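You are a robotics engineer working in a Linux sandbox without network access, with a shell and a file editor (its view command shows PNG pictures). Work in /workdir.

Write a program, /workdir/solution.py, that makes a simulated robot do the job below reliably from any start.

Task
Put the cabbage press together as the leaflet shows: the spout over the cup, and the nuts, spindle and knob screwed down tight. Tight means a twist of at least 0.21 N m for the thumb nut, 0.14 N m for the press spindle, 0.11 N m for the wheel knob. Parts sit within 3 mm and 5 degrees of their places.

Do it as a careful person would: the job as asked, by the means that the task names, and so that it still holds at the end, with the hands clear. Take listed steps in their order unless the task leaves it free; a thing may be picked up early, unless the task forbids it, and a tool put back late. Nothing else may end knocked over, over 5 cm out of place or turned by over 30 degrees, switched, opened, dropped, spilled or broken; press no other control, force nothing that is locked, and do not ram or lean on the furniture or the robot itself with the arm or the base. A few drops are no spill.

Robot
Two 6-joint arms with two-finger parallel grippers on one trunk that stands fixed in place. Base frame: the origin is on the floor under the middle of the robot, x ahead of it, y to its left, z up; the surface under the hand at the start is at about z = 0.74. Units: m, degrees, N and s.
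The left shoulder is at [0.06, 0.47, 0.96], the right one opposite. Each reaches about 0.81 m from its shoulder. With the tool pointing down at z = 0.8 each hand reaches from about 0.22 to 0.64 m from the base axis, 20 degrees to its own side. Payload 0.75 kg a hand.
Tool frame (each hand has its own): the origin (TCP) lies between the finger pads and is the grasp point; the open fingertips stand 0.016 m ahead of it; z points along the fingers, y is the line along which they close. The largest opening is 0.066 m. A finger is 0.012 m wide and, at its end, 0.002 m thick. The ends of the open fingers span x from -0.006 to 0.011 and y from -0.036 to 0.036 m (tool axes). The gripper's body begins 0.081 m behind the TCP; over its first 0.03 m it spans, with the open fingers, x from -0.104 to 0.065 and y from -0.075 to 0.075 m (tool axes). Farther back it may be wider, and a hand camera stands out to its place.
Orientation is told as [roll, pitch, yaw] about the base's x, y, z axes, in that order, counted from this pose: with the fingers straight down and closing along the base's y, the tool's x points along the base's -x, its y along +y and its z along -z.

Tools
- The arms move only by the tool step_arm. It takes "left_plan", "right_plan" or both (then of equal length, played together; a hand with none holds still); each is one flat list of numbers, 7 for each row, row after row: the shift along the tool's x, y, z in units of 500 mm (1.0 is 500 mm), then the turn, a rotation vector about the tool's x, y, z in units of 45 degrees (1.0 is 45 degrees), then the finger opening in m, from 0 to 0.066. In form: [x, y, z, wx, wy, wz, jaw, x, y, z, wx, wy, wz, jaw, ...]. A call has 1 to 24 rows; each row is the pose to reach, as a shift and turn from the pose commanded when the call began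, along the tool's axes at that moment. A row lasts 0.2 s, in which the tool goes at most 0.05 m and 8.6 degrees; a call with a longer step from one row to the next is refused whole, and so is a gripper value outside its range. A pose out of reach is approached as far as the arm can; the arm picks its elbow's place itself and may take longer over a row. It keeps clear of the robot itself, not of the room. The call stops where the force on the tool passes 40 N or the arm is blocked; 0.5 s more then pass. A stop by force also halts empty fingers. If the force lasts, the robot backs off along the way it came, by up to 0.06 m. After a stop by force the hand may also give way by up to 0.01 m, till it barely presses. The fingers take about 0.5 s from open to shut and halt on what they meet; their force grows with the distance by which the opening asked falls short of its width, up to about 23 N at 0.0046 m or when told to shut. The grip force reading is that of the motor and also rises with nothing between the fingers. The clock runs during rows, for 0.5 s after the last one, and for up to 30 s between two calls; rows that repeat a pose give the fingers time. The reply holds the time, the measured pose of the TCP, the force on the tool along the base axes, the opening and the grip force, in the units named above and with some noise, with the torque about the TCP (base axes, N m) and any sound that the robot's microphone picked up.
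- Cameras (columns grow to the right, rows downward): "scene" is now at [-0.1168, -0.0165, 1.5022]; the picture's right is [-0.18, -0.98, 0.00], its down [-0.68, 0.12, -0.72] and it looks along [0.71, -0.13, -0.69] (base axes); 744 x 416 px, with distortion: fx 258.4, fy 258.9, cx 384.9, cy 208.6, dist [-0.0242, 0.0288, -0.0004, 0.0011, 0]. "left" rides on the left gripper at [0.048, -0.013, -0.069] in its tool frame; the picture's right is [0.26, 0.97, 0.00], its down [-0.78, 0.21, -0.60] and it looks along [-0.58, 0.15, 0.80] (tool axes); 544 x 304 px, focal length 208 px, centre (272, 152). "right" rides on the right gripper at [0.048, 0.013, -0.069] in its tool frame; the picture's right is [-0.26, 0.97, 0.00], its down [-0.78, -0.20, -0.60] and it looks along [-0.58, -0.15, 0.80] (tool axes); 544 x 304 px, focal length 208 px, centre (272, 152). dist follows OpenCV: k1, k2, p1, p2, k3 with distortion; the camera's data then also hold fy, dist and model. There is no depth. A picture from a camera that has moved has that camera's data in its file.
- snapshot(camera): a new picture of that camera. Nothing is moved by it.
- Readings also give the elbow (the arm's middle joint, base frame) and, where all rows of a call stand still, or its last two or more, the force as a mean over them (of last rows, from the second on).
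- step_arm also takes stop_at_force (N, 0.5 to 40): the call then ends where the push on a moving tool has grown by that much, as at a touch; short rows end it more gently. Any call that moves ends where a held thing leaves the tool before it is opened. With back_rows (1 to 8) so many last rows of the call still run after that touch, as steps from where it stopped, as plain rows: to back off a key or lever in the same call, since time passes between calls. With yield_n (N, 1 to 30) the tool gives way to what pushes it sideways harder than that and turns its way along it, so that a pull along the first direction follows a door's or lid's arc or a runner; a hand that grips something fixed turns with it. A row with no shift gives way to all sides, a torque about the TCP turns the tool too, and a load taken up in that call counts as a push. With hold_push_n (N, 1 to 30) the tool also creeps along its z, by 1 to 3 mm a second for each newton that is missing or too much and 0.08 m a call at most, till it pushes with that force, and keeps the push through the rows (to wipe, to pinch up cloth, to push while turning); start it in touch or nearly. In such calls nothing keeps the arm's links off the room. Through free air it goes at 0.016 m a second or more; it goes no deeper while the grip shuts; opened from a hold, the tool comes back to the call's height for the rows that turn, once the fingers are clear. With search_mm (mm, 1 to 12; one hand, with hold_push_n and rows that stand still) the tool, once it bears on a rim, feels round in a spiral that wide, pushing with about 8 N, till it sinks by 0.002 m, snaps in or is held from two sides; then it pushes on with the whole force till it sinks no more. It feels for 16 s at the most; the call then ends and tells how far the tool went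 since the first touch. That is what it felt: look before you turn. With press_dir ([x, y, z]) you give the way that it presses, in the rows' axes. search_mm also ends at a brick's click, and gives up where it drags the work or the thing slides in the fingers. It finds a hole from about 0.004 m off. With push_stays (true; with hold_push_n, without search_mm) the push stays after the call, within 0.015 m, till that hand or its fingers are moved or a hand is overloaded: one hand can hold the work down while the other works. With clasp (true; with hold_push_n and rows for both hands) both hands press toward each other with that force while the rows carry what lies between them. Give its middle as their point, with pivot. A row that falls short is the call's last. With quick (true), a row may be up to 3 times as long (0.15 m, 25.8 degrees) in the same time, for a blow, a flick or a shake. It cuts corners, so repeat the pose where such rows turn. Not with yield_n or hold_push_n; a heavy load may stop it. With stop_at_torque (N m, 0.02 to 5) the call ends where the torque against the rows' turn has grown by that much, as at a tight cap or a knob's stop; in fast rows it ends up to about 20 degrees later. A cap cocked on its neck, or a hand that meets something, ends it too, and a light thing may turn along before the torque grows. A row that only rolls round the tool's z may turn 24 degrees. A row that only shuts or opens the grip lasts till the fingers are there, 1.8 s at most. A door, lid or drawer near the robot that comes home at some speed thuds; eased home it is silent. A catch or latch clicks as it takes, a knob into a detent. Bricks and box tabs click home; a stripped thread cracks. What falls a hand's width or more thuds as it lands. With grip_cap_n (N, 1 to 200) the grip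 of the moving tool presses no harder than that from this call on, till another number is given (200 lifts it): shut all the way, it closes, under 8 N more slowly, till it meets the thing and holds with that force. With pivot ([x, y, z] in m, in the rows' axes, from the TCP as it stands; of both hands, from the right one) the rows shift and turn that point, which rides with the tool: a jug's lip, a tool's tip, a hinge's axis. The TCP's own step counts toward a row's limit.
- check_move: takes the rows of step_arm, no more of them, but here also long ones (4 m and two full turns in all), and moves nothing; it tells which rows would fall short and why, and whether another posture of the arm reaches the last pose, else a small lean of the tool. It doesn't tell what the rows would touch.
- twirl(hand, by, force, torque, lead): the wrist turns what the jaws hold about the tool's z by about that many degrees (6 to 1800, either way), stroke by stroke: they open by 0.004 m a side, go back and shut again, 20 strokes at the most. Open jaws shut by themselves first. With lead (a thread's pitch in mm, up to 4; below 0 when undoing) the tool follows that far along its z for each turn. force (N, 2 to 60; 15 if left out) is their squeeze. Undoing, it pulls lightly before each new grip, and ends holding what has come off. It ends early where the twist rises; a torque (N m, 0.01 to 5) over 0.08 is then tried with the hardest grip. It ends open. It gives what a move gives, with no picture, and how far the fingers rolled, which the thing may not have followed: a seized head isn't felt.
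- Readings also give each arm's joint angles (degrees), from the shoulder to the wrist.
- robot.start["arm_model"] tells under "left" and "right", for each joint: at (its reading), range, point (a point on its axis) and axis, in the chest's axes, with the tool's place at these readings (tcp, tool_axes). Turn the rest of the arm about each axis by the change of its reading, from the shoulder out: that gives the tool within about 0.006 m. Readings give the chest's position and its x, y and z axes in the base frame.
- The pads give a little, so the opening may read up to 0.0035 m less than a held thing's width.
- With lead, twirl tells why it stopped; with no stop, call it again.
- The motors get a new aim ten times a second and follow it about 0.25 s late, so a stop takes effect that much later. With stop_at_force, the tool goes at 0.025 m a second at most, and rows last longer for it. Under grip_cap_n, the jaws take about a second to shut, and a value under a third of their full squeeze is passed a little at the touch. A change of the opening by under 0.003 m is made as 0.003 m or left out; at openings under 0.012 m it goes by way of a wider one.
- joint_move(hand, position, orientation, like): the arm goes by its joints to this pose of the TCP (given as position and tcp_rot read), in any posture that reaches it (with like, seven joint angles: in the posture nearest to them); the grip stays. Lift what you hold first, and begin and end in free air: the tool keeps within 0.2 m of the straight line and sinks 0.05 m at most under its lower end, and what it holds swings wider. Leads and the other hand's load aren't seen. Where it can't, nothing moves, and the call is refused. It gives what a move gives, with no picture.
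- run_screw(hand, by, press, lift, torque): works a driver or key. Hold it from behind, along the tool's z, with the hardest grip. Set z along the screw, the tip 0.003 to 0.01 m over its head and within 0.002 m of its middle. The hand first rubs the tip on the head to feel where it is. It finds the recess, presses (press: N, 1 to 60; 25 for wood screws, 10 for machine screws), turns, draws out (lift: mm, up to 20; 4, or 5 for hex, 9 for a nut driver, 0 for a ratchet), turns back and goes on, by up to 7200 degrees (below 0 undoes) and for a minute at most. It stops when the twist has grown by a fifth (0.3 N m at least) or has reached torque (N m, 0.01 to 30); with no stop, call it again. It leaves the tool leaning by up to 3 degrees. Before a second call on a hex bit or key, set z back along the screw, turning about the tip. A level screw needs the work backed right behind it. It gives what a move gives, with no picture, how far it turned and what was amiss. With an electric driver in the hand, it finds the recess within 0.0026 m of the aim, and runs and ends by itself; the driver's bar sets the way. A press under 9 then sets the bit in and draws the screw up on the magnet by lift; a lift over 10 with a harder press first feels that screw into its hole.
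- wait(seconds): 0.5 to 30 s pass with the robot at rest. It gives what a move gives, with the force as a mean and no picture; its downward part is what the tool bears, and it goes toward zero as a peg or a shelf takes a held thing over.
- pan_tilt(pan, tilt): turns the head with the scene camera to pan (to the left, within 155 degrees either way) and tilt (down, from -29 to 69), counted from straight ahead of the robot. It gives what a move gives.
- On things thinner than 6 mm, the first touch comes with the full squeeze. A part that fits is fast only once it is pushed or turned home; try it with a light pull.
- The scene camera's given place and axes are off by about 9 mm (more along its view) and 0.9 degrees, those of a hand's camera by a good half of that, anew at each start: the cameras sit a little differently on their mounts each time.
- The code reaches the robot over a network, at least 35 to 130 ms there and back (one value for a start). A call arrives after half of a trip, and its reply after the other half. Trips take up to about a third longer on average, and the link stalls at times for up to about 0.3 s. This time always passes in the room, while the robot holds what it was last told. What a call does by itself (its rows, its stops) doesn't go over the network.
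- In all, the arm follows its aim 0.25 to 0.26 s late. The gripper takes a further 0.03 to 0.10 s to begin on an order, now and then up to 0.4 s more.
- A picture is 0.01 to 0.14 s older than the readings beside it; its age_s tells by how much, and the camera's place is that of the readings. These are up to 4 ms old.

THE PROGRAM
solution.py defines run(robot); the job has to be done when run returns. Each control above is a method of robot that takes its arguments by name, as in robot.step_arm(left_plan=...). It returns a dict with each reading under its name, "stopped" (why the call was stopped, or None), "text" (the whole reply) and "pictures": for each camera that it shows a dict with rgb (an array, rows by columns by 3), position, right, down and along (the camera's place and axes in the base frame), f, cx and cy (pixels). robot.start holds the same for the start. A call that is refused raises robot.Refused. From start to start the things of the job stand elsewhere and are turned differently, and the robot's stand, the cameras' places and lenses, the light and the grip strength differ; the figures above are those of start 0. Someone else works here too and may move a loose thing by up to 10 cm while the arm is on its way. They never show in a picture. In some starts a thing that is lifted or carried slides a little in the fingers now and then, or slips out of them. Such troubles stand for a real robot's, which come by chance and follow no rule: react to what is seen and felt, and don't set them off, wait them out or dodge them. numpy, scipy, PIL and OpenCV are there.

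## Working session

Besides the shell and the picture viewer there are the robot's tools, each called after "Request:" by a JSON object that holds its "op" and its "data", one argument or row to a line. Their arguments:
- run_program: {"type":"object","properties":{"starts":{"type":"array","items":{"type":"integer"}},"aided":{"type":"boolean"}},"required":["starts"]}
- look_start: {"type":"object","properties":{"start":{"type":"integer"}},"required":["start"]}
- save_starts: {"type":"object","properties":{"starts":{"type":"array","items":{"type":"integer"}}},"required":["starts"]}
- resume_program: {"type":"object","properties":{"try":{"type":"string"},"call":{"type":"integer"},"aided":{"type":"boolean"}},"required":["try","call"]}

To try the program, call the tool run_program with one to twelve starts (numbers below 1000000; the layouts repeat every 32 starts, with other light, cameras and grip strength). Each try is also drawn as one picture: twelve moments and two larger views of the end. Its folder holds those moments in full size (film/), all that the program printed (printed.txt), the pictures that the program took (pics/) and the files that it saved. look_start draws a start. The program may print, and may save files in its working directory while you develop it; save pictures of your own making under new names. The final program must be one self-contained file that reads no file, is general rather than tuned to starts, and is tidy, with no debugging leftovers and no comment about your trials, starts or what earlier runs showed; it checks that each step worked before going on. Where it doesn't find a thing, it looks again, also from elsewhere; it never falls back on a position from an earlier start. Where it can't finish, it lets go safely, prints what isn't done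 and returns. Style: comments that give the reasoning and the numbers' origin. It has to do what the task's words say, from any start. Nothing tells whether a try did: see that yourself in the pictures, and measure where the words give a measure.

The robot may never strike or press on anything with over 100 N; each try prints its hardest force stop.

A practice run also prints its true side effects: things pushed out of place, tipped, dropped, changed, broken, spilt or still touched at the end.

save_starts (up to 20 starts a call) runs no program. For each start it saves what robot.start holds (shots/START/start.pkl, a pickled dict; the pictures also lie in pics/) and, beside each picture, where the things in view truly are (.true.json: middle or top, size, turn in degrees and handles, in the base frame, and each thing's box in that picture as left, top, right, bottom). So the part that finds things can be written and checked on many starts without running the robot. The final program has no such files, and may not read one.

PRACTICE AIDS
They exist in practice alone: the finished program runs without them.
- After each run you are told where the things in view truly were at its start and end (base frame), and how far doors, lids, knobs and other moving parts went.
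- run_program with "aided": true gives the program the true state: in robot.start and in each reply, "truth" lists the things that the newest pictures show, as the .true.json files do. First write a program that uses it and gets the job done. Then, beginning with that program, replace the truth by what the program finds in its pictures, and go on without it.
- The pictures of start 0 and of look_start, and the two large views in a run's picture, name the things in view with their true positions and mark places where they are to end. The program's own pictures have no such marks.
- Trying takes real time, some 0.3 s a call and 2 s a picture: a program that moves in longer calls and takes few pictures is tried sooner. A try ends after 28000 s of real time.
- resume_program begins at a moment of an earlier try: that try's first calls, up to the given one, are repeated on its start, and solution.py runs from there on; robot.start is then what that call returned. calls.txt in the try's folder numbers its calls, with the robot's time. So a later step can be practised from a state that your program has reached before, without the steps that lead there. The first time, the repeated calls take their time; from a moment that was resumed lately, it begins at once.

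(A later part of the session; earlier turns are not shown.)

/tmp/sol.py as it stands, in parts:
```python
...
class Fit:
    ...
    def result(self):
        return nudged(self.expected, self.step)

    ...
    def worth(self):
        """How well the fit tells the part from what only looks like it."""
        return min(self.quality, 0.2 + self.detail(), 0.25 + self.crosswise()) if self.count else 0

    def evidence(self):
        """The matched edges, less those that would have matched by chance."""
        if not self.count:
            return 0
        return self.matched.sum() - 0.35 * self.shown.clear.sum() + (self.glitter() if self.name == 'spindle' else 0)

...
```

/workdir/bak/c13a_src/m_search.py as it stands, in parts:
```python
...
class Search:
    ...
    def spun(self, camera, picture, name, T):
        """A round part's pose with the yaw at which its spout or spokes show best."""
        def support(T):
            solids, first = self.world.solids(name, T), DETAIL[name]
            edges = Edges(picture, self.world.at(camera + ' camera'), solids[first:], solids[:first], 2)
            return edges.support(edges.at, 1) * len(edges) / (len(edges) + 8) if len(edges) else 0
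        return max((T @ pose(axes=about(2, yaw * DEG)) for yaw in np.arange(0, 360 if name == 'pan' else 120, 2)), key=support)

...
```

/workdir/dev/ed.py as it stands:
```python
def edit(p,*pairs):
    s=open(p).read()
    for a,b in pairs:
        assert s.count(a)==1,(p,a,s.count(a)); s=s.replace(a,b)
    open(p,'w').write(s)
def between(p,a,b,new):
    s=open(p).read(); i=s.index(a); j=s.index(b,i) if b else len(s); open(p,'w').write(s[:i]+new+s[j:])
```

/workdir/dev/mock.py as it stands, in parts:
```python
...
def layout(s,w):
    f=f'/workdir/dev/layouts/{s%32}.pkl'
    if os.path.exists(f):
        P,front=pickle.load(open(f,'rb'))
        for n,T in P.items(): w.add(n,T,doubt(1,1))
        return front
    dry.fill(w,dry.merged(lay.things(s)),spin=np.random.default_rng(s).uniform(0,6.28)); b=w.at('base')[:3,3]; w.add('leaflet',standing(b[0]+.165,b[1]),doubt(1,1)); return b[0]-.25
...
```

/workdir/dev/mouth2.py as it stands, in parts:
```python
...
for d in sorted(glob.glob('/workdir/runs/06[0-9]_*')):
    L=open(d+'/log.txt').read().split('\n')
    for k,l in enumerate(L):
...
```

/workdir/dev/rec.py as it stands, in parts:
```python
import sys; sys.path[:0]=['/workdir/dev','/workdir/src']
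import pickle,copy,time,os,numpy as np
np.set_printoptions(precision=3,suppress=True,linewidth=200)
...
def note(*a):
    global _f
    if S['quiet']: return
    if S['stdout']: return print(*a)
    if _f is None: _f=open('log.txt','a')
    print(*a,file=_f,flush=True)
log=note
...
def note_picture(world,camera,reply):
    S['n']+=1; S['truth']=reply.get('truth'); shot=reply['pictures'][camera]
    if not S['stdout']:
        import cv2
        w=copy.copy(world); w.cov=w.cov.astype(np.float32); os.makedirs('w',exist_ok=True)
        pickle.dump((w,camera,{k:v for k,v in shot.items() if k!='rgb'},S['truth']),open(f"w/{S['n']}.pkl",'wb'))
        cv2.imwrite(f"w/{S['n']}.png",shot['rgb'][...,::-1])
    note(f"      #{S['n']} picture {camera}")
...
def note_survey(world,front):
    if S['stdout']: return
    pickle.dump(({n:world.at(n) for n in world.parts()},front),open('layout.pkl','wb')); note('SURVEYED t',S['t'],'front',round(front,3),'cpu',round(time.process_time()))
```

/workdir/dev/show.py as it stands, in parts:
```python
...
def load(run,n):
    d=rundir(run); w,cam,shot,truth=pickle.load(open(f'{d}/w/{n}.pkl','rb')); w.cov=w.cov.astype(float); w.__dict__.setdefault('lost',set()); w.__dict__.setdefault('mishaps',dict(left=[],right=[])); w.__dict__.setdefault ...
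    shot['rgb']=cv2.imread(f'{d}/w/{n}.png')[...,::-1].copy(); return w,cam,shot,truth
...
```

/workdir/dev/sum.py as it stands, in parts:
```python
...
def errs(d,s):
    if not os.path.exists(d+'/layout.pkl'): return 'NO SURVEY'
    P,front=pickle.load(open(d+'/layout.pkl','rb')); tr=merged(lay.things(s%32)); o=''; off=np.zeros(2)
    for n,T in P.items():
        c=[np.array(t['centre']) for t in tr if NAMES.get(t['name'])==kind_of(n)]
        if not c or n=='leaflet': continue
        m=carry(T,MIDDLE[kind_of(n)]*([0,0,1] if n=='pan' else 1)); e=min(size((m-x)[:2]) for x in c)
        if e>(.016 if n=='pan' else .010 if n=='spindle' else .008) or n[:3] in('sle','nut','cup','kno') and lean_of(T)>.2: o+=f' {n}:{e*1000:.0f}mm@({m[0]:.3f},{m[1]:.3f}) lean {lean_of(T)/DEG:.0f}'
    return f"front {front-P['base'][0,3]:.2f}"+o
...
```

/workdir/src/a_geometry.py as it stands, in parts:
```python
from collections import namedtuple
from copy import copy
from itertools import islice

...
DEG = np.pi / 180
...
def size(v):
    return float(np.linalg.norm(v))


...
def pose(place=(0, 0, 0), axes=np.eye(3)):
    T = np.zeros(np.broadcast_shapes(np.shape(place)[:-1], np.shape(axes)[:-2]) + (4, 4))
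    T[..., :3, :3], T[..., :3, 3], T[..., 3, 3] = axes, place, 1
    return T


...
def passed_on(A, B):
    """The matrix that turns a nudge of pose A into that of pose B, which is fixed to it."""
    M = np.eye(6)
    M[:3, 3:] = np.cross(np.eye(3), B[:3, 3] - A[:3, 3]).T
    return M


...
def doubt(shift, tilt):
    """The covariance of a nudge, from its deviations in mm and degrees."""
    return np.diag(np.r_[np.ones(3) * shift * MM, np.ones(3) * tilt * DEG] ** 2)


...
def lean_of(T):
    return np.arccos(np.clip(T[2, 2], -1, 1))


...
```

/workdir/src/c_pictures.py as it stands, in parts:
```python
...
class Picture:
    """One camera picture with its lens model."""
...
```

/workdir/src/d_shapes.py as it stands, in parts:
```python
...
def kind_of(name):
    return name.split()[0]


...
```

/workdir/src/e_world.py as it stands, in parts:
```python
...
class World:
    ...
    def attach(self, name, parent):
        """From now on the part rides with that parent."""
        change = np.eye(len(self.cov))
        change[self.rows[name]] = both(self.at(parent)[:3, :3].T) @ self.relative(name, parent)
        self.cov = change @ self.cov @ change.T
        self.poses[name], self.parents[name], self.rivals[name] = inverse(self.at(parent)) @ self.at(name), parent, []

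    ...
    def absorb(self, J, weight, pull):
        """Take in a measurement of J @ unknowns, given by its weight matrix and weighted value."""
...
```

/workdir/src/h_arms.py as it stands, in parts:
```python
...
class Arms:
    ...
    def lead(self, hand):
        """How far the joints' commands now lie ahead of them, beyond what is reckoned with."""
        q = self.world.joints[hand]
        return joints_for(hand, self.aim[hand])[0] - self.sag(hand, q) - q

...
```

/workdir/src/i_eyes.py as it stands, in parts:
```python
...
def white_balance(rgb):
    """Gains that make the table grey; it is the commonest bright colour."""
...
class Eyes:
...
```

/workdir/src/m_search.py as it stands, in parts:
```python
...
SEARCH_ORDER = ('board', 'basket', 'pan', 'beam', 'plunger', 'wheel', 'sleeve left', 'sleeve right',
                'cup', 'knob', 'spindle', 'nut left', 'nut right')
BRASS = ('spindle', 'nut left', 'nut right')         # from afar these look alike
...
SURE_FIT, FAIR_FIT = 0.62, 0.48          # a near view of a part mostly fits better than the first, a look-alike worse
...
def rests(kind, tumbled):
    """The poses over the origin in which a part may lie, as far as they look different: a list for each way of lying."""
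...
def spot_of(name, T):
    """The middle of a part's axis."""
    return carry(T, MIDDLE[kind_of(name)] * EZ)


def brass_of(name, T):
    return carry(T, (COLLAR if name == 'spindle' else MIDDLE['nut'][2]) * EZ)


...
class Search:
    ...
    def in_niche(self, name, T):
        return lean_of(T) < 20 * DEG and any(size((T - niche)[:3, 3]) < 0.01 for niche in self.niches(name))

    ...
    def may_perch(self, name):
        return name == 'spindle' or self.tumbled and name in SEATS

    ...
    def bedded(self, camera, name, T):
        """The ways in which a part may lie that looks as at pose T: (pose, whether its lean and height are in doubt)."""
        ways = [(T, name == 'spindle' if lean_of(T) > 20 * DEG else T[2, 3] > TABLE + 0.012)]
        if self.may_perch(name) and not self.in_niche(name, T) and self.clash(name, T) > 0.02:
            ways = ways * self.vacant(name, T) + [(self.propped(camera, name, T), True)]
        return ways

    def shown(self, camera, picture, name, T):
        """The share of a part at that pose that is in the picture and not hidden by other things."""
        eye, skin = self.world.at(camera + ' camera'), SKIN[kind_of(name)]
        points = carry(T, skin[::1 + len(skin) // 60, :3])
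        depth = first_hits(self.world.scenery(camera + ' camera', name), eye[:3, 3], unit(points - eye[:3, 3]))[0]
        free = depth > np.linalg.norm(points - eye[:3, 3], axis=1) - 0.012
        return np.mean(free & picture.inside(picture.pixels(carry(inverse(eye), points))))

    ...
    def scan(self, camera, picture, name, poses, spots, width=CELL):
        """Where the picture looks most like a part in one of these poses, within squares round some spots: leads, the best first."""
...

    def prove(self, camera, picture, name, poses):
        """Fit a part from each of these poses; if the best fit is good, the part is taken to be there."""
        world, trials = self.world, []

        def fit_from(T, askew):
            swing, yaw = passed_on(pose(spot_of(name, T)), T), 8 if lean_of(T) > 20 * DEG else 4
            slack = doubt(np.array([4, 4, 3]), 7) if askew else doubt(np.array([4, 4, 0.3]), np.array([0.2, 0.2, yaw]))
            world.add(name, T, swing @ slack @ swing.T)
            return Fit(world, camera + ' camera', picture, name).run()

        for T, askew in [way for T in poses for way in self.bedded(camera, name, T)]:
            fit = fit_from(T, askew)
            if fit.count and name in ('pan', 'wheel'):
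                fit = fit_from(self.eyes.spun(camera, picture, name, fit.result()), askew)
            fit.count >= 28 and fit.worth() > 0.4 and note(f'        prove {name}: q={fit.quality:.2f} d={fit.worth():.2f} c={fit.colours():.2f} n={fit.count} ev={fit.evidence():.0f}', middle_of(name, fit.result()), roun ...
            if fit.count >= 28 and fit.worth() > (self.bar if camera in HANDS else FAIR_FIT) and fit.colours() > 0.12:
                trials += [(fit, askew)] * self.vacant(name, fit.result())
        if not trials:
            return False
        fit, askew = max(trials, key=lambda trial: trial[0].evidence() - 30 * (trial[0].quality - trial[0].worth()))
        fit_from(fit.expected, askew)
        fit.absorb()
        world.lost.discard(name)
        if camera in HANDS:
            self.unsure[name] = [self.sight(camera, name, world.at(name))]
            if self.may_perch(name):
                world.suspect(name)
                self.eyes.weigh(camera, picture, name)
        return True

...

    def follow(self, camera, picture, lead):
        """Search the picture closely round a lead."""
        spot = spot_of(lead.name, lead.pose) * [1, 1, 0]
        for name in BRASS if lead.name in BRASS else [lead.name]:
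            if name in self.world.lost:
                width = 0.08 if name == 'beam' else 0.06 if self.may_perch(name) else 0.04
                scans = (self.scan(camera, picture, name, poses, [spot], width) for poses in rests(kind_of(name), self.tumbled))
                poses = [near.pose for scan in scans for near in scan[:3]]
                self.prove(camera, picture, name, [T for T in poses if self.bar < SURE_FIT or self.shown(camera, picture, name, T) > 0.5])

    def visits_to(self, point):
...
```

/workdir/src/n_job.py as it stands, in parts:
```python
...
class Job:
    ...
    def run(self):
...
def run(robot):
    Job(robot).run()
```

View /workdir/v/a.png

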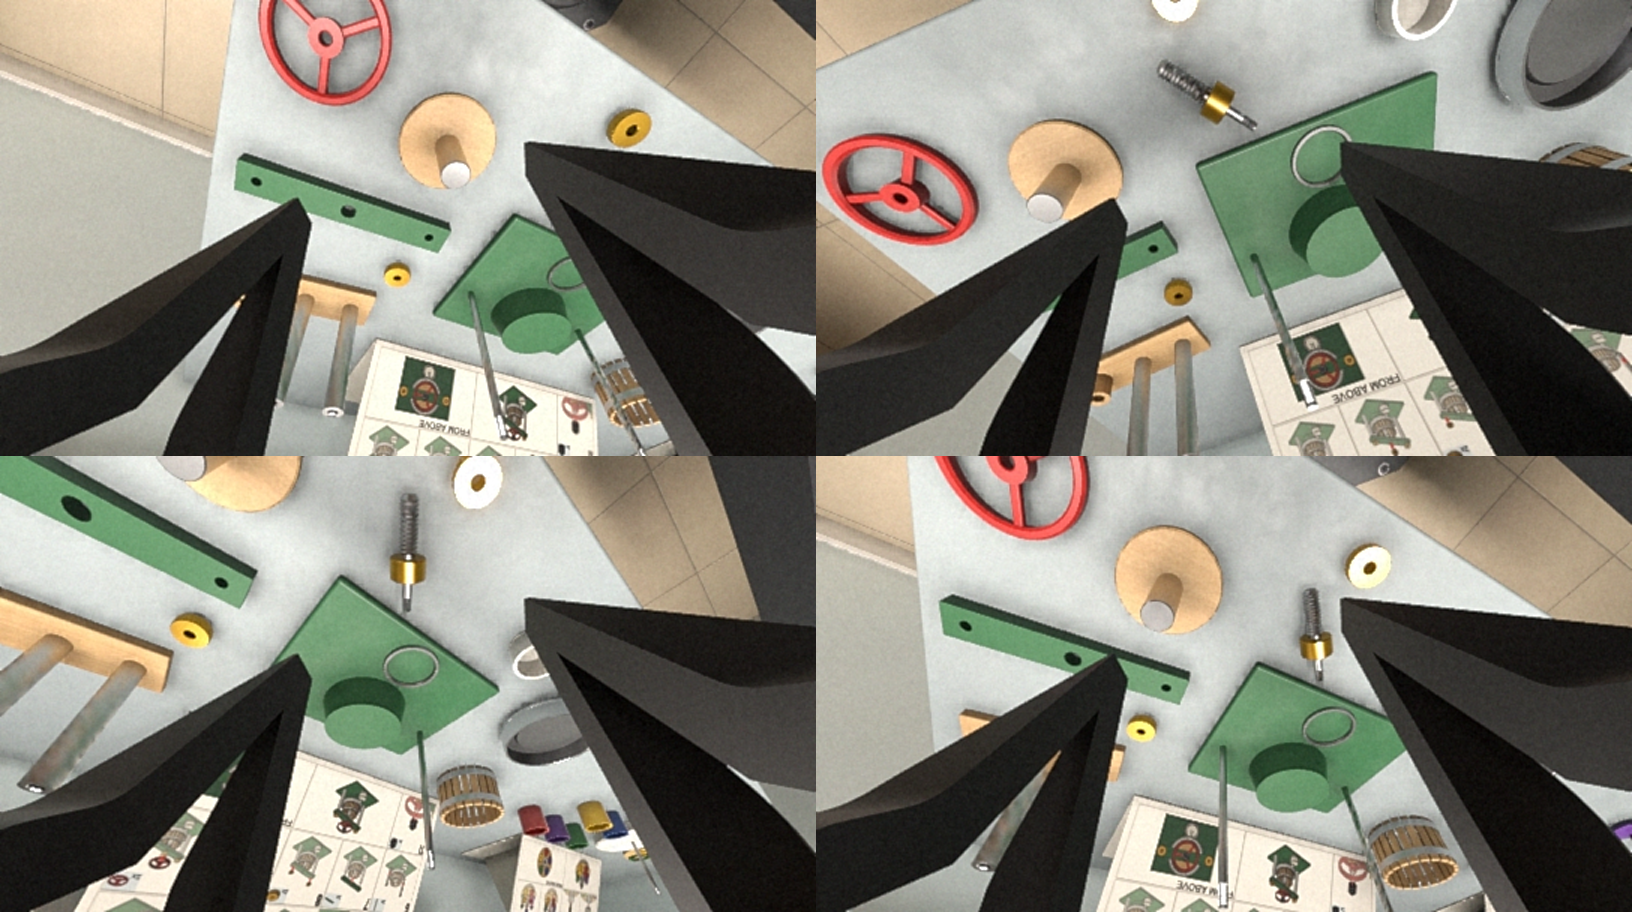

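```bash
cd /workdir; cat src/f_sight.py; sed -n '/^class Edges/,$p' src/c_pictures.py
```

```text
from e_world import *

# ----------------------------------------------------------------------------
# Fitting a known part to a picture.
# ----------------------------------------------------------------------------

GOOD_FIT = 0.36                          # a fit counts from this share of matched edges on


class Fit:
    """A part's shape fitted to one picture, starting from where the filter expects it and a guess."""

    def __init__(self, world, eye, picture, name, guess=Guess()):
        self.world, self.eye, self.picture, self.name, self.guess = world, eye, picture, name, guess
        self.camera, self.expected = world.at(eye), nudged(world.at(name), guess.step)
        self.prior = world.spread(name, eye) + MODEL_ERROR + guess.cov
        self.shape, self.others = world.solids(name, np.eye(4)), world.scenery(eye, name)
        self.step, self.quality, self.count = np.zeros(6), 0.0, 0

    def edges(self, spacing):
        T = nudged(self.expected, self.step)
        edges = Edges(self.picture, self.camera, [(solid, T @ P) for solid, P in self.shape], self.others, spacing)
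        return edges, edges.motion(self.camera, T[:3, 3])

    def run(self):
        prior, self.step = self.prior, np.zeros(6)
        for _ in range(3):
            edges, motion = self.edges(6)
            if len(edges) < 10:
                return self
            across = np.einsum('ei,eij->ej', edges.normal, motion)
            blur = np.sqrt(np.mean(np.einsum('ei,ij,ej->e', across, prior, across)))
            if blur < 1.6:
                break
            self.step += sweep(edges, motion, prior, self.world.random)
            prior = prior * min(0.1, (3 / blur) ** 2)
        return self.refine(self.step)

    def refine(self, step):
        """Draw the edges from that step onto the nearest ones of the picture."""
        self.step = step
        for spreads in ((2.5, 2.0), (1.5, 1.2, 1.0)):
            edges, motion = self.edges(3)
            if len(edges) < 15:
                return self
            across, built = np.einsum('ei,eij->ej', edges.normal, motion), self.step.copy()
            base = edges.at
            for spread in spreads:
                edges.at = base + motion @ (self.step - built)
                off, sure = edges.measure(spread)
                weight = sure / (1 + (off / (0.6 * spread)) ** 2) ** 2
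                self.weight = across.T @ (across * weight[:, None]) / 0.8 ** 2
                self.pull = across.T @ (weight * off) / 0.8 ** 2 + self.weight @ self.step
                self.step = self.prior @ np.linalg.solve(np.eye(6) + self.weight @ self.prior, self.pull)
        self.shown, self.matched = edges, sure * np.exp(-off ** 2 / 2)
        self.quality, self.count = float(self.matched.sum() / edges.clear.sum()), len(edges)
        if self.name == 'beam' and (edges.owners > 0).sum() > 12:          # its long edges match wherever it lies along them
            self.quality = min(self.quality, 0.25 + self.detail())
        self.surprise = float(self.step @ np.linalg.solve(self.prior, self.step))  #dev
        return self

    def result(self):
        return nudged(self.expected, self.step)

    def holds(self):
        return self.quality > GOOD_FIT

    def fails(self):
        """Whether the part should show, and does not."""
        return self.count > 0 and not self.holds()

    def detail(self):
        """The quality for the shape's details alone."""
        mine = self.shown.owners >= DETAIL.get(kind_of(self.name), 0)
        return self.matched[mine].sum() / max(self.shown.clear[mine].sum(), 8)

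    def crosswise(self):
        """The quality in the direction in which it is worst; a long part's flanks match any straight band, but not its ends."""
        facing = (self.shown.normal @ about(2, np.arange(0, 180, 15) * DEG)[:, :2, 0].T) ** 4
        return np.min(self.matched @ facing / np.maximum(self.shown.clear @ facing, 5))

    def worth(self):
        """How well the fit tells the part from what only looks like it."""
        return min(self.quality, 0.2 + self.detail(), 0.25 + self.crosswise()) if self.count else 0

    def evidence(self):
        """The matched edges, less those that would have matched by chance."""
        if not self.count:
            return 0
        return self.matched.sum() - 0.35 * self.shown.clear.sum() + (self.glitter() if self.name == 'spindle' else 0)

    def glitter(self):
        """The same for the area of thin steel shanks, which are full of edges where the table is plain."""
        own, at = [(solid, self.result() @ P) for solid, P in self.shape], self.shown.at
        pixels = np.stack(np.meshgrid(*[np.arange(a, b, 1.5) for a, b in zip(at.min(0), at.max(0) + 0.1)]), -1).reshape(-1, 2)
        which = first_hits(own + self.others, self.camera[:3, 3], self.picture.rays(pixels) @ self.camera[:3, :3].T)[1]
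        x, y = np.rint(pixels[np.isin(which, [k for k, (solid, _) in enumerate(own) if solid.stuff == 'steel'])]).astype(int).T
        return (np.tanh(np.linalg.norm(self.picture.slopes(1)[y, x][:, 2::3], axis=1) / 0.15) - 0.6).sum() / 4

    def colours(self):
        return self.shown.colours(self.shown.at)

    def absorb(self):
        if self.guess.cov.any():
            self.world.loosen(self.name, *self.guess)
        damp = np.linalg.inv(np.eye(6) + self.weight @ MODEL_ERROR)
        self.world.absorb(self.world.relative(self.name, self.eye), damp @ self.weight, damp @ self.pull)
class Edges:
    """The visible edge points of some solids, and what should lie on their two sides."""

    def __init__(self, picture, camera, own, others=(), spacing=5.0):
        self.picture, eye, to_camera = picture, camera[:3, 3], inverse(camera)
        points, tangents, lines, owners = [np.zeros((0, 3))], [np.zeros((0, 3))], [], []
        for k, (solid, T) in enumerate(own):
            step = spacing * max(size(T[:3, 3] - eye), 0.06) / picture.focal[0]
            for p, t in solid.outline(carry(inverse(T), eye), step):
                lines += [len(points)] * len(p)
                owners += [k] * len(p)
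                points.append(carry(T, p))
                tangents.append(t @ T[:3, :3].T)
        points, tangents = np.vstack(points), np.vstack(tangents)
        local = carry(to_camera, points)
        at = picture.pixels(local)
        along = picture.pixels(carry(to_camera, points + 1e-4 * tangents)) - at
        # Lines seen nearly end-on are thinned out, so that the points lie evenly in the picture.
        gone = np.cumsum(np.minimum(np.linalg.norm(np.diff(at, axis=0, prepend=at[:1]), axis=1), spacing)) // (0.8 * spacing)
        keep = (local[:, 2] > 0.015) & picture.inside(at) & (np.diff(gone, prepend=-1) > 0)
        points, at, normal = points[keep], at[keep], unit(along[keep])[:, ::-1] * [1, -1]
        lines, owners = np.array(lines, int)[keep], np.array(owners, int)[keep]

        # An edge shows if nothing hides it and the rays just beside it meet different faces.
        solids, reach = [*own, *others], np.linalg.norm(points - eye, axis=1)
        rays = picture.rays(np.vstack([at, at - normal, at + normal, at - 3 * normal, at + 3 * normal]))
        depth, which, face = (a.reshape(5, -1) for a in first_hits(solids, eye, rays @ camera[:3, :3].T))
        flank = np.array([k < len(own) and isinstance(s, Round) for k, (s, _) in enumerate(solids)] + [False])
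        grazing = (which[1] != which[2]) & flank[which[0]] & (which[0] == owners) & (face[0] == 1)
        seen = depth[0] > reach - np.where(grazing, 4 * MM, 1.5 * MM)
        seen &= (which[1] != which[2]) | (face[1] != face[2])
        seen &= (which[1] == owners) | (which[2] == owners)
        seen &= np.all((which < len(own)) | (depth > reach - 3 * MM), 0)
        stuffs = np.array([s.stuff for s, _ in solids] + ['table'], object)[which[1:3]]
        bored = np.array([0 < getattr(s, 'bore', 0) < 7 * MM for s, _ in solids] + [False])
        stuffs[bored[which[1:3]] & (face[1:3] == 2)] = 'hole'
        self.points, self.at, self.normal = points[seen], at[seen], normal[seen]
        self.lines, self.owners = lines[seen], owners[seen]
        self.stuffs = stuffs[:, seen]
        sides = list(zip(*self.stuffs))
        self.tint = np.array([np.subtract(TINT.get(b, (0, 0)), TINT.get(a, (0, 0))) * ('hole' not in (a, b))
                              for a, b in sides]).reshape(-1, 2)
        self.shade = np.array([SHADE[b] - SHADE[a] if a in SHADE and b in SHADE else 0 for a, b in sides])
        self.tinted = np.linalg.norm(self.tint, axis=1) > 0.05
        # Bare steel mirrors what is round it, so its upright faces often show no edge.
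        mirror = (stuffs == 'steel') & (face[1:3] > 0)
        self.clear = np.where(mirror.any(0), 0.5, 1.0)[seen]

    def __len__(self):
        return len(self.points)

    def agreement(self, tint, shade):
        """From 0 to 1: how well steps in tint and log brightness suit each edge. Last axis: the edges."""
        by_tint = np.tanh(np.maximum((tint * unit(self.tint)).sum(-1), 0) / 0.06)
        by_shade = np.tanh(np.where(self.shade == 0, np.abs(shade), np.maximum(shade * self.shade, 0)) / 0.25)
        return np.where(self.tinted, by_tint, np.maximum(by_shade, 0.7 * np.tanh(
            np.linalg.norm(tint, axis=-1) / 0.1) * (self.shade == 0)))

    def support(self, pixels, blur):
        """Mean agreement of the edges for many trial places at once (trials x edges x 2)."""
        u = np.clip(np.rint(pixels).astype(int), 0, self.picture.extent - 1)
        g = self.picture.slopes(blur)[u[..., 1], u[..., 0]]
        across = g[..., :3] * self.normal[:, :1] + g[..., 3:] * self.normal[:, 1:]
        along = g[..., :3] * self.normal[:, 1:] - g[..., 3:] * self.normal[:, :1]
        across = np.sign(across) * np.maximum(np.abs(across) - np.abs(along), 0)
        weight = np.where(self.tinted, 1.0, 0.6)
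        return self.agreement(across[..., :2], across[..., 2]) @ weight / weight.sum()

    def colours(self, pixels):
        """How well the colours beside the edges suit the stuffs, each stuff counting alike, for many trial places."""
        beside = np.clip(np.rint(pixels[..., None, :, :] + np.multiply.outer((-1.5, 1.5), self.normal)).astype(int), 0, self.picture.extent - 1)
        spots = {stuff: beside[..., self.stuffs == stuff, :] for stuff in set(self.stuffs.flat) if (self.stuffs == stuff).mean() > 0.08}
        return np.prod([self.picture.likeness(stuff)[u[..., 1], u[..., 0]].mean(-1) for stuff, u in spots.items()], 0)

    def measure(self, spread):
        """For each edge point, where the picture's edge lies along the normal (px) and how surely."""
        n = int(np.ceil(2.5 * spread + 2.5)) * 2
        offsets = np.arange(-n, n + 1) / 2
        line = self.at + offsets[:, None, None] * self.normal
        aside = self.normal[:, ::-1] * [1, -1]
        colour = sum(self.picture.sample(line + k * aside) for k in (-1, 0, 1)) / 3
        steep = np.linalg.norm(colour[4:-2] - colour[2:-4], axis=-1)
        before, after = colour[:-6], colour[6:]
        sure = self.agreement(tint_of(after) - tint_of(before),
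                              np.log((after.mean(-1) + 0.06) / (before.mean(-1) + 0.06)))
        sure = (sure * np.tanh(steep / 0.04))[1:-1] * (steep[1:-1] >= steep[:-2]) * (steep[1:-1] > steep[2:])
        bend = np.minimum(steep[:-2] - 2 * steep[1:-1] + steep[2:], -1e-6)
        place = offsets[4:-4, None] + np.clip((steep[:-2] - steep[2:]) / bend / 4, -0.5, 0.5)
        best = (sure * np.exp(-0.5 * (place / spread) ** 2)).argmax(0), np.arange(len(self))
        return place[best], sure[best]

    def motion(self, camera, origin):
        """How the pixels move (edges x 2 x 6) as the solids are nudged about origin."""
        to_camera = inverse(camera)
        flow = np.stack([self.picture.pixels(carry(to_camera, self.points + 1e-5 * e)) - self.at
                         for e in np.eye(3)], -1) / 1e-5
        return np.concatenate([flow, np.cross((self.points - origin)[:, None], flow)], -1)


def sweep(edges, motion, covariance, random):
    """The likeliest nudge of the solids, by ever narrower clouds of trials drawn from covariance."""
    values, vectors = np.linalg.eigh(covariance)
    root = vectors * np.sqrt(np.maximum(values, 0))
    flow = motion @ root
    mean, cloud = np.zeros(6), np.eye(6) * 1.3
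    for count in (2500, 800, 600, 400, 400):
        width = np.sqrt(((flow @ cloud) ** 2).sum((1, 2)).mean())
        blur = 4 if width > 14 else 2 if width > 4 else 1
        trials = mean + np.r_[np.zeros((1, 6)), random.normal(size=(count, 6))] @ cloud.T
        score = edges.support(edges.at + np.einsum('eij,tj->tei', flow, trials), blur)
        elite = trials[np.argsort(0.004 * (trials ** 2).sum(1) - score)[:max(count // 80, 10)]]
        mean = elite[0]
        cloud = np.linalg.cholesky(0.5 * np.cov(elite.T) + 0.08 * cloud @ cloud.T)
    return root @ mean
```

```bash
cd /workdir/dev; export OMP_NUM_THREADS=1 OPENBLAS_NUM_THREADS=1; head -12 ../src/a_geometry.py; cat ../src/head.txt; cat > /tmp/e.py <<'E'
from ed import *
edit('../src/m_search.py',
('''    def prove(self, camera, picture, name, poses):
        """Fit a part from each of these poses; if the best fit is good, the part is taken to be there."""
        world, trials = self.world, []

        def fit_from(T, askew):
            swing, yaw = passed_on(pose(spot_of(name, T)), T), 8 if lean_of(T) > 20 * DEG else 4
            slack = doubt(np.array([4, 4, 3]), 7) if askew else doubt(np.array([4, 4, 0.3]), np.array([0.2, 0.2, yaw]))
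            world.add(name, T, swing @ slack @ swing.T)
            return Fit(world, camera + ' camera', picture, name).run()

        for T, askew in [way for T in poses for way in self.bedded(camera, name, T)]:
            fit = fit_from(T, askew)
            if fit.count and name in ('pan', 'wheel'):
                fit = fit_from(self.eyes.spun(camera, picture, name, fit.result()), askew)
''','''    def suppose(self, name, T, askew):
        """Take a part to be at about that pose."""
        swing, yaw = passed_on(pose(spot_of(name, T)), T), 8 if lean_of(T) > 20 * DEG else 4
        slack = doubt(np.array([4, 4, 3]), 7) if askew else doubt(np.array([4, 4, 0.3]), np.array([0.2, 0.2, yaw]))
        self.world.add(name, T, swing @ slack @ swing.T)

    def match(self, camera, picture, name, poses):
        """Fit a lost part from each of these poses: the best of the good fits, or None, and whether that was askew."""
        def fit_from(T):
            self.suppose(name, T, askew)
            return Fit(self.world, camera + ' camera', picture, name).run()

        trials = []
        for T, askew in [way for T in poses for way in self.bedded(camera, name, T)]:
            fit = fit_from(T)
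            if fit.count and name in ('pan', 'wheel'):
                fit = fit_from(self.eyes.spun(camera, picture, name, fit.result()))
'''),
('''        if not trials:
            return False
        fit, askew = max(trials, key=lambda trial: trial[0].evidence() - 30 * (trial[0].quality - trial[0].worth()))
        fit_from(fit.expected, askew)
        fit.absorb()
''','''        return max(trials, key=lambda trial: trial[0].evidence() - 30 * (trial[0].quality - trial[0].worth()), default=(None, False))

    def feigned(self, camera, picture, fit):
        """Whether a fit of a nut or the spindle is outdone by the other of them. That is tried on a copy of what is known."""
        trial, other = copy(self), 'nut left' if fit.name == 'spindle' else 'spindle'
        trial.world, trial.bar, trial.last = deepcopy(self.world), FAIR_FIT, {}
        trial.world.attach(other, None) if other in trial.world.poses else None
        trial.world.lost.add(other)
        rival, _ = trial.match(camera, picture, other, trial.near(camera, picture, other, brass_of(fit.name, fit.result())))
        note('        RIVAL', fit.name, round(float(fit.worth()), 2), round(float(fit.evidence())), rival and (round(float(rival.worth()), 2), round(float(rival.evidence()))))  #dev
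        return rival is not None and rival.worth() > fit.worth()

    def prove(self, camera, picture, name, poses):
        """Take a part to be at the best of these poses, if it fits well there."""
        world, (fit, askew) = self.world, self.match(camera, picture, name, poses)
        if fit is None or name in BRASS and not self.in_niche(name, fit.result()) and self.feigned(camera, picture, fit):
            return False
        self.suppose(name, fit.expected, askew)
        fit.absorb()
'''),
('''    def follow(self, camera, picture, lead):
        """Search the picture closely round a lead."""
        spot = spot_of(lead.name, lead.pose) * [1, 1, 0]
        for name in BRASS if lead.name in BRASS else [lead.name]:
            if name in self.world.lost:
                width = 0.08 if name == 'beam' else 0.06 if self.may_perch(name) else 0.04
                scans = (self.scan(camera, picture, name, poses, [spot], width) for poses in rests(kind_of(name), self.tumbled))
                poses = [near.pose for scan in scans for near in scan[:3]]
                self.prove(camera, picture, name, [T for T in poses if self.bar < SURE_FIT or self.shown(camera, picture, name, T) > 0.5])
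''','''    def near(self, camera, picture, name, point):
        """The likeliest poses of a part close round a point."""
        width = 0.08 if name == 'beam' else 0.06 if self.may_perch(name) else 0.04
        scans = (self.scan(camera, picture, name, poses, [point * [1, 1, 0]], width) for poses in rests(kind_of(name), self.tumbled))
        poses = [lead.pose for scan in scans for lead in scan[:3]]
        return [T for T in poses if self.bar < SURE_FIT or self.shown(camera, picture, name, T) > 0.5]

    def follow(self, camera, picture, lead):
        for name in BRASS if lead.name in BRASS else [lead.name]:
            if name in self.world.lost:
                self.prove(camera, picture, name, self.near(camera, picture, name, spot_of(lead.name, lead.pose)))
'''))
edit('../src/m_search.py',("        trial.world.attach(other, None) if other in trial.world.poses else None\n",""))
edit('../src/a_geometry.py',("from collections import namedtuple\n","from collections import namedtuple\nfrom copy import copy, deepcopy\n"))
E
python3 -c "import sys; sys.path.insert(0,'.'); exec(open('/tmp/e.py').read())"
sed -i 's/^import pickle,copy,time,os/import pickle,copy as _copy,time,os/; s/w=copy.copy(world)/w=_copy.copy(world)/' rec.py
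cat > brass.py <<'E'
import sys,glob,re; sys.path[:0]=['/workdir/dev','/workdir/src']
from rec import *
from n_job import *
from show import load
S['quiet']=True
class A: pass
rows=[]
runs=sorted(glob.glob('/workdir/runs/06[25]_start*'))[int(sys.argv[1])::2]
for d in runs:
    t=open(d+'/log.txt').read(); t=t[:t.index('SURVEYED')] if 'SURVEYED' in t else ''
    ns=[int(n) for n in re.findall(r'#(\d+) picture (?:left|right)',t[t.index('LEADS'):])] if t else []
    P,_=pickle.load(open(d+'/layout.pkl','rb'))
    cnt={}
    for n in ns:
        w,cam,shot,truth=load(d.split('/')[-1],n); pic=Picture(shot,white_balance(shot['rgb']))
        a=A(); a.world=w; s=Search(a,Eyes(a)); s.area=(0.2,-0.5),(0.8,0.65); s.bar=0.3
        for name in BRASS: w.lost.add(name)
        for k in list(w.poses):
            if k in SEARCH_ORDER and k not in BRASS and k in w.lost: pass
        for th in truth or []:
            kind='spindle' if 'spindle' in th['name'] else 'nut' if 'thumb' in th['name'] else None
            if not kind: continue
            c=np.array(th['centre']); key=(kind,round(c[0],2),round(c[1],2))
            if c[2]>0.77 or cnt.get(key,0)>=3: continue
            if size(w.at(cam+' camera')[:3,3]-c)>0.42: continue
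            out={}
            for tumbled in (False,):
              s.tumbled=tumbled
              for name in ('nut left','spindle'):
                f,_=s.match(cam,pic,name,s.near(cam,pic,name,c))
                out[name]=(round(float(f.worth()),2),round(float(f.evidence())),f.count) if f else None
            if any(out.values()):
                cnt[key]=cnt.get(key,0)+1
                print(d[-12:],n,kind,round(size(w.at(cam+' camera')[:3,3]-c),2),out['nut left'],out['spindle'],flush=True)
E
(timeout 200 python3 brass.py 0 > /tmp/b0.txt 2>&1 & timeout 200 python3 brass.py 1 > /tmp/b1.txt 2>&1; wait); wc -l /tmp/b?.txt; grep -h " nut " /tmp/b?.txt | grep -v "None$" | head -70; echo; grep -h " spindle " /tmp/b?.txt | head -60
```

```text
from collections import namedtuple
from copy import copy
from itertools import islice

import cv2
import numpy as np
from scipy.ndimage import map_coordinates
from scipy.optimize import linprog
from scipy.spatial import cKDTree
from scipy.spatial.transform import Rotation

# ----------------------------------------------------------------------------
"""Put the cabbage press together.

The parts are found by fitting their known shapes to the cameras' pictures; one Kalman filter keeps
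their poses together with the errors of the arms and of the cameras' mounts. They go in in the leaflet's
order, each under the eyes of the hands' cameras, and each is checked on its seat before the next one.
After any trouble the hands are freed, what has moved is looked for again, and the step is planned anew.
"""
  83 /tmp/b0.txt
  84 /tmp/b1.txt
 167 total
062_start228 55 nut 0.3 None (0.48, 2, 30)
062_start228 59 nut 0.26 (0.79, 22, 50) (0.51, 7, 73)
062_start228 63 nut 0.26 (0.83, 23, 48) (0.41, 2, 55)
062_start228 63 nut 0.27 (0.67, 17, 54) (0.38, 1, 62)
062_start228 67 nut 0.38 (0.77, 14, 34) (0.51, 11, 49)
062_start228 69 nut 0.2 (0.93, 35, 61) (0.4, -21, 110)
062_start230 48 nut 0.29 (0.66, 13, 43) (0.43, 5, 50)
062_start230 50 nut 0.3 (0.83, 22, 46) (0.38, 2, 50)
062_start230 54 nut 0.28 (0.89, 26, 48) (0.44, -5, 70)
062_start230 60 nut 0.4 (0.89, 16, 30) (0.47, 9, 45)
062_start232 46 nut 0.41 (0.91, 19, 34) (0.6, 8, 38)
062_start232 48 nut 0.37 (0.9, 21, 39) (0.45, -3, 61)
062_start232 57 nut 0.19 (0.94, 38, 65) (0.42, -9, 91)
062_start232 59 nut 0.37 (0.87, 21, 41) (0.44, -11, 56)
062_start232 61 nut 0.37 (0.82, 15, 32) (0.56, 8, 36)
062_start234 60 nut 0.29 (0.97, 27, 44) (0.55, 6, 62)
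062_start234 60 nut 0.26 (0.73, 17, 46) (1.11, 55, 68)
062_start234 69 nut 0.35 (0.93, 22, 38) (0.57, 9, 35)
062_start234 69 nut 0.42 (0.81, 14, 30) (0.77, 20, 48)
062_start234 71 nut 0.3 (0.96, 26, 42) (0.54, 6, 65)
062_start234 71 nut 0.26 (0.67, 16, 50) (1.11, 50, 65)
062_start236 50 nut 0.34 (0.85, 22, 45) (0.48, -1, 54)
062_start236 57 nut 0.32 (0.94, 26, 44) (0.34, -3, 67)
062_start236 63 nut 0.3 (0.94, 27, 46) (0.51, 3, 65)
062_start236 71 nut 0.28 (0.93, 27, 47) (0.53, 3, 63)
062_start236 73 nut 0.3 (0.94, 25, 43) (0.55, 10, 62)
062_start236 75 nut 0.35 (0.86, 20, 39) (0.45, 5, 38)
062_start238 50 nut 0.33 (0.84, 19, 38) (0.42, -1, 43)
062_start238 52 nut 0.35 (0.88, 20, 37) (0.56, 9, 49)
062_start238 54 nut 0.27 (0.84, 25, 51) (0.33, -3, 65)
062_start238 58 nut 0.29 (0.92, 26, 45) (0.49, 7, 50)
062_start238 64 nut 0.29 (0.89, 26, 47) (0.33, -4, 66)
065_start240 45 nut 0.33 (0.92, 24, 42) (0.47, -2, 61)
065_start240 45 nut 0.36 (0.94, 21, 35) (0.67, 14, 53)
065_start240 53 nut 0.26 (0.82, 26, 55) (0.36, -10, 67)
065_start240 59 nut 0.35 (0.9, 20, 37) (0.57, 10, 56)
065_start240 65 nut 0.24 None (0.37, 0, 38)
065_start240 67 nut 0.24 (0.95, 32, 53) (0.44, 2, 81)
065_start242 53 nut 0.37 (0.88, 22, 42) (0.48, 2, 42)
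065_start242 63 nut 0.41 (0.84, 16, 32) (0.55, 7, 33)
065_start242 63 nut 0.29 (0.87, 24, 46) (0.55, 2, 67)
065_start242 66 nut 0.2 (0.91, 35, 63) (0.46, -7, 90)
065_start242 66 nut 0.35 (0.89, 18, 34) (0.56, 8, 37)
065_start244 50 nut 0.39 None (0.5, 6, 33)
065_start244 52 nut 0.41 (0.79, 14, 32) (0.58, 8, 33)
065_start244 54 nut 0.35 (0.88, 19, 36) (0.61, 10, 44)
065_start244 58 nut 0.26 (0.95, 29, 49) (0.39, 3, 54)
065_start244 69 nut 0.2 (0.95, 37, 62) (0.43, -6, 89)
065_start246 47 nut 0.4 (0.87, 18, 35) (0.6, 9, 39)
065_start246 55 nut 0.37 (0.81, 17, 36) (0.51, 6, 43)
065_start246 69 nut 0.2 (0.95, 38, 63) (0.49, -5, 91)
065_start246 69 nut 0.25 (0.88, 25, 47) (0.55, 10, 49)
065_start246 71 nut 0.27 (0.82, 20, 42) (0.56, 9, 40)
062_start229 56 nut 0.31 (0.93, 28, 48) (0.37, 2, 61)
062_start229 56 nut 0.29 (0.86, 24, 48) (0.44, 5, 54)
062_start229 74 nut 0.31 (0.87, 21, 41) (0.49, 7, 49)
062_start229 78 nut 0.26 (0.88, 27, 51) (0.4, 4, 58)
062_start229 78 nut 0.36 (0.89, 20, 36) (0.6, 9, 47)
062_start231 48 nut 0.36 None (0.48, -1, 30)
062_start231 52 nut 0.27 (0.9, 26, 48) (0.47, 8, 57)
062_start231 62 nut 0.3 (0.9, 24, 43) (0.45, 6, 53)
062_start231 64 nut 0.29 (0.85, 21, 42) (0.5, 9, 49)
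062_start231 73 nut 0.24 (0.92, 31, 54) (0.48, -4, 76)
062_start233 59 nut 0.27 (0.89, 25, 46) (0.41, 3, 61)
062_start233 59 nut 0.26 (0.95, 30, 50) (0.41, 4, 57)
062_start233 68 nut 0.37 (0.82, 17, 36) (0.55, 11, 55)
062_start233 68 nut 0.32 (0.85, 20, 40) (0.48, 8, 50)
062_start235 45 nut 0.36 (0.87, 20, 38) (0.53, 4, 55)
062_start235 53 nut 0.34 (0.92, 22, 39) (0.5, 5, 53)
062_start235 53 nut 0.4 (0.87, 17, 33) (0.55, 7, 47)

062_start228 55 spindle 0.29 None (0.87, 40, 63)
062_start228 59 spindle 0.3 None (0.93, 26, 41)
062_start228 63 spindle 0.32 None (0.95, 37, 47)
062_start230 54 spindle 0.24 (0.36, 1, 49) (1.14, 60, 68)
062_start230 64 spindle 0.24 None (0.8, 36, 73)
062_start232 46 spindle 0.29 (0.32, -1, 43) (1.08, 38, 60)
062_start232 52 spindle 0.31 None (1.04, 24, 36)
062_start232 54 spindle 0.38 (0.47, 3, 29) (0.96, 23, 35)
062_start234 60 spindle 0.26 (0.41, 3, 48) (1.1, 55, 69)
062_start234 69 spindle 0.39 (0.81, 14, 31) (0.75, 22, 51)
062_start234 71 spindle 0.26 (0.37, 1, 49) (1.07, 50, 69)
062_start236 46 spindle 0.29 (0.51, 7, 43) (0.96, 42, 72)
062_start236 48 spindle 0.33 (0.64, 11, 38) (1.01, 35, 53)
062_start236 75 spindle 0.3 (0.43, 3, 44) (0.74, 16, 52)
062_start238 54 spindle 0.24 (0.44, 4, 48) (0.97, 51, 73)
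062_start238 75 spindle 0.29 None (0.51, 22, 60)
062_start238 79 spindle 0.32 None (0.88, 25, 30)
065_start240 59 spindle 0.25 (0.41, 3, 47) (1.22, 63, 71)
065_start240 65 spindle 0.25 (0.44, 5, 50) (1.03, 55, 80)
065_start240 67 spindle 0.26 (0.48, 6, 47) (1.02, 53, 75)
065_start242 53 spindle 0.28 None (0.6, 23, 71)
065_start242 55 spindle 0.25 None (0.63, 18, 72)
065_start244 52 spindle 0.3 (0.55, 8, 41) (1.04, 39, 68)
065_start244 54 spindle 0.29 (0.44, 4, 49) (1.02, 48, 66)
065_start244 56 spindle 0.33 (0.51, 6, 38) (0.88, 32, 62)
065_start246 53 spindle 0.3 (0.37, 1, 43) (1.16, 47, 63)
065_start246 61 spindle 0.26 None (0.88, 33, 53)
065_start246 63 spindle 0.28 (0.36, 0, 48) (0.99, 49, 74)
062_start229 47 spindle 0.27 (0.45, 4, 37) (0.63, 11, 41)
062_start229 54 spindle 0.31 (0.41, 2, 40) (0.51, 4, 61)
062_start229 58 spindle 0.36 (0.4, 2, 37) (0.92, 30, 52)
062_start231 46 spindle 0.3 (0.57, 9, 42) (1.11, 44, 62)
062_start231 54 spindle 0.36 (0.52, 6, 38) (0.93, 26, 46)
062_start231 56 spindle 0.39 (0.51, 5, 32) (0.86, 26, 51)
062_start233 46 spindle 0.3 (0.31, -2, 42) (0.94, 30, 51)
062_start233 51 spindle 0.34 (0.35, 0, 38) (0.98, 34, 58)
062_start233 53 spindle 0.41 (0.36, 0, 31) (0.97, 28, 46)
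062_start235 61 spindle 0.26 None (0.69, 12, 35)
062_start235 78 spindle 0.2 (0.52, 11, 62) (0.91, 59, 107)
062_start237 46 spindle 0.27 (0.41, 2, 38) (0.96, 30, 44)
062_start237 74 spindle 0.25 (0.37, 1, 51) (0.85, 39, 60)
062_start239 49 spindle 0.3 (0.54, 8, 41) (0.91, 37, 65)
062_start239 55 spindle 0.3 (0.5, 6, 38) (1.0, 41, 67)
062_start239 57 spindle 0.32 (0.53, 7, 41) (1.04, 44, 62)
065_start241 61 spindle 0.3 (0.45, 4, 44) (1.18, 55, 65)
065_start241 63 spindle 0.28 None (1.01, 26, 36)
065_start241 68 spindle 0.32 (0.44, 4, 40) (1.0, 32, 52)
065_start243 45 spindle 0.36 (0.55, 8, 38) (1.01, 42, 61)
065_start243 51 spindle 0.3 (0.43, 3, 33) (1.07, 37, 51)
065_start243 53 spindle 0.28 (0.35, 0, 44) (0.99, 39, 63)
065_start245 45 spindle 0.28 (0.48, 6, 45) (0.71, 20, 62)
065_start245 51 spindle 0.33 (0.51, 6, 38) (0.77, 20, 59)
065_start245 55 spindle 0.41 None (0.44, 1, 29)
065_start247 46 spindle 0.27 (0.54, 9, 46) (0.9, 40, 70)
065_start247 52 spindle 0.27 (0.45, 5, 46) (0.87, 43, 72)
065_start247 56 spindle 0.25 (0.42, 3, 47) (1.07, 56, 73)
```

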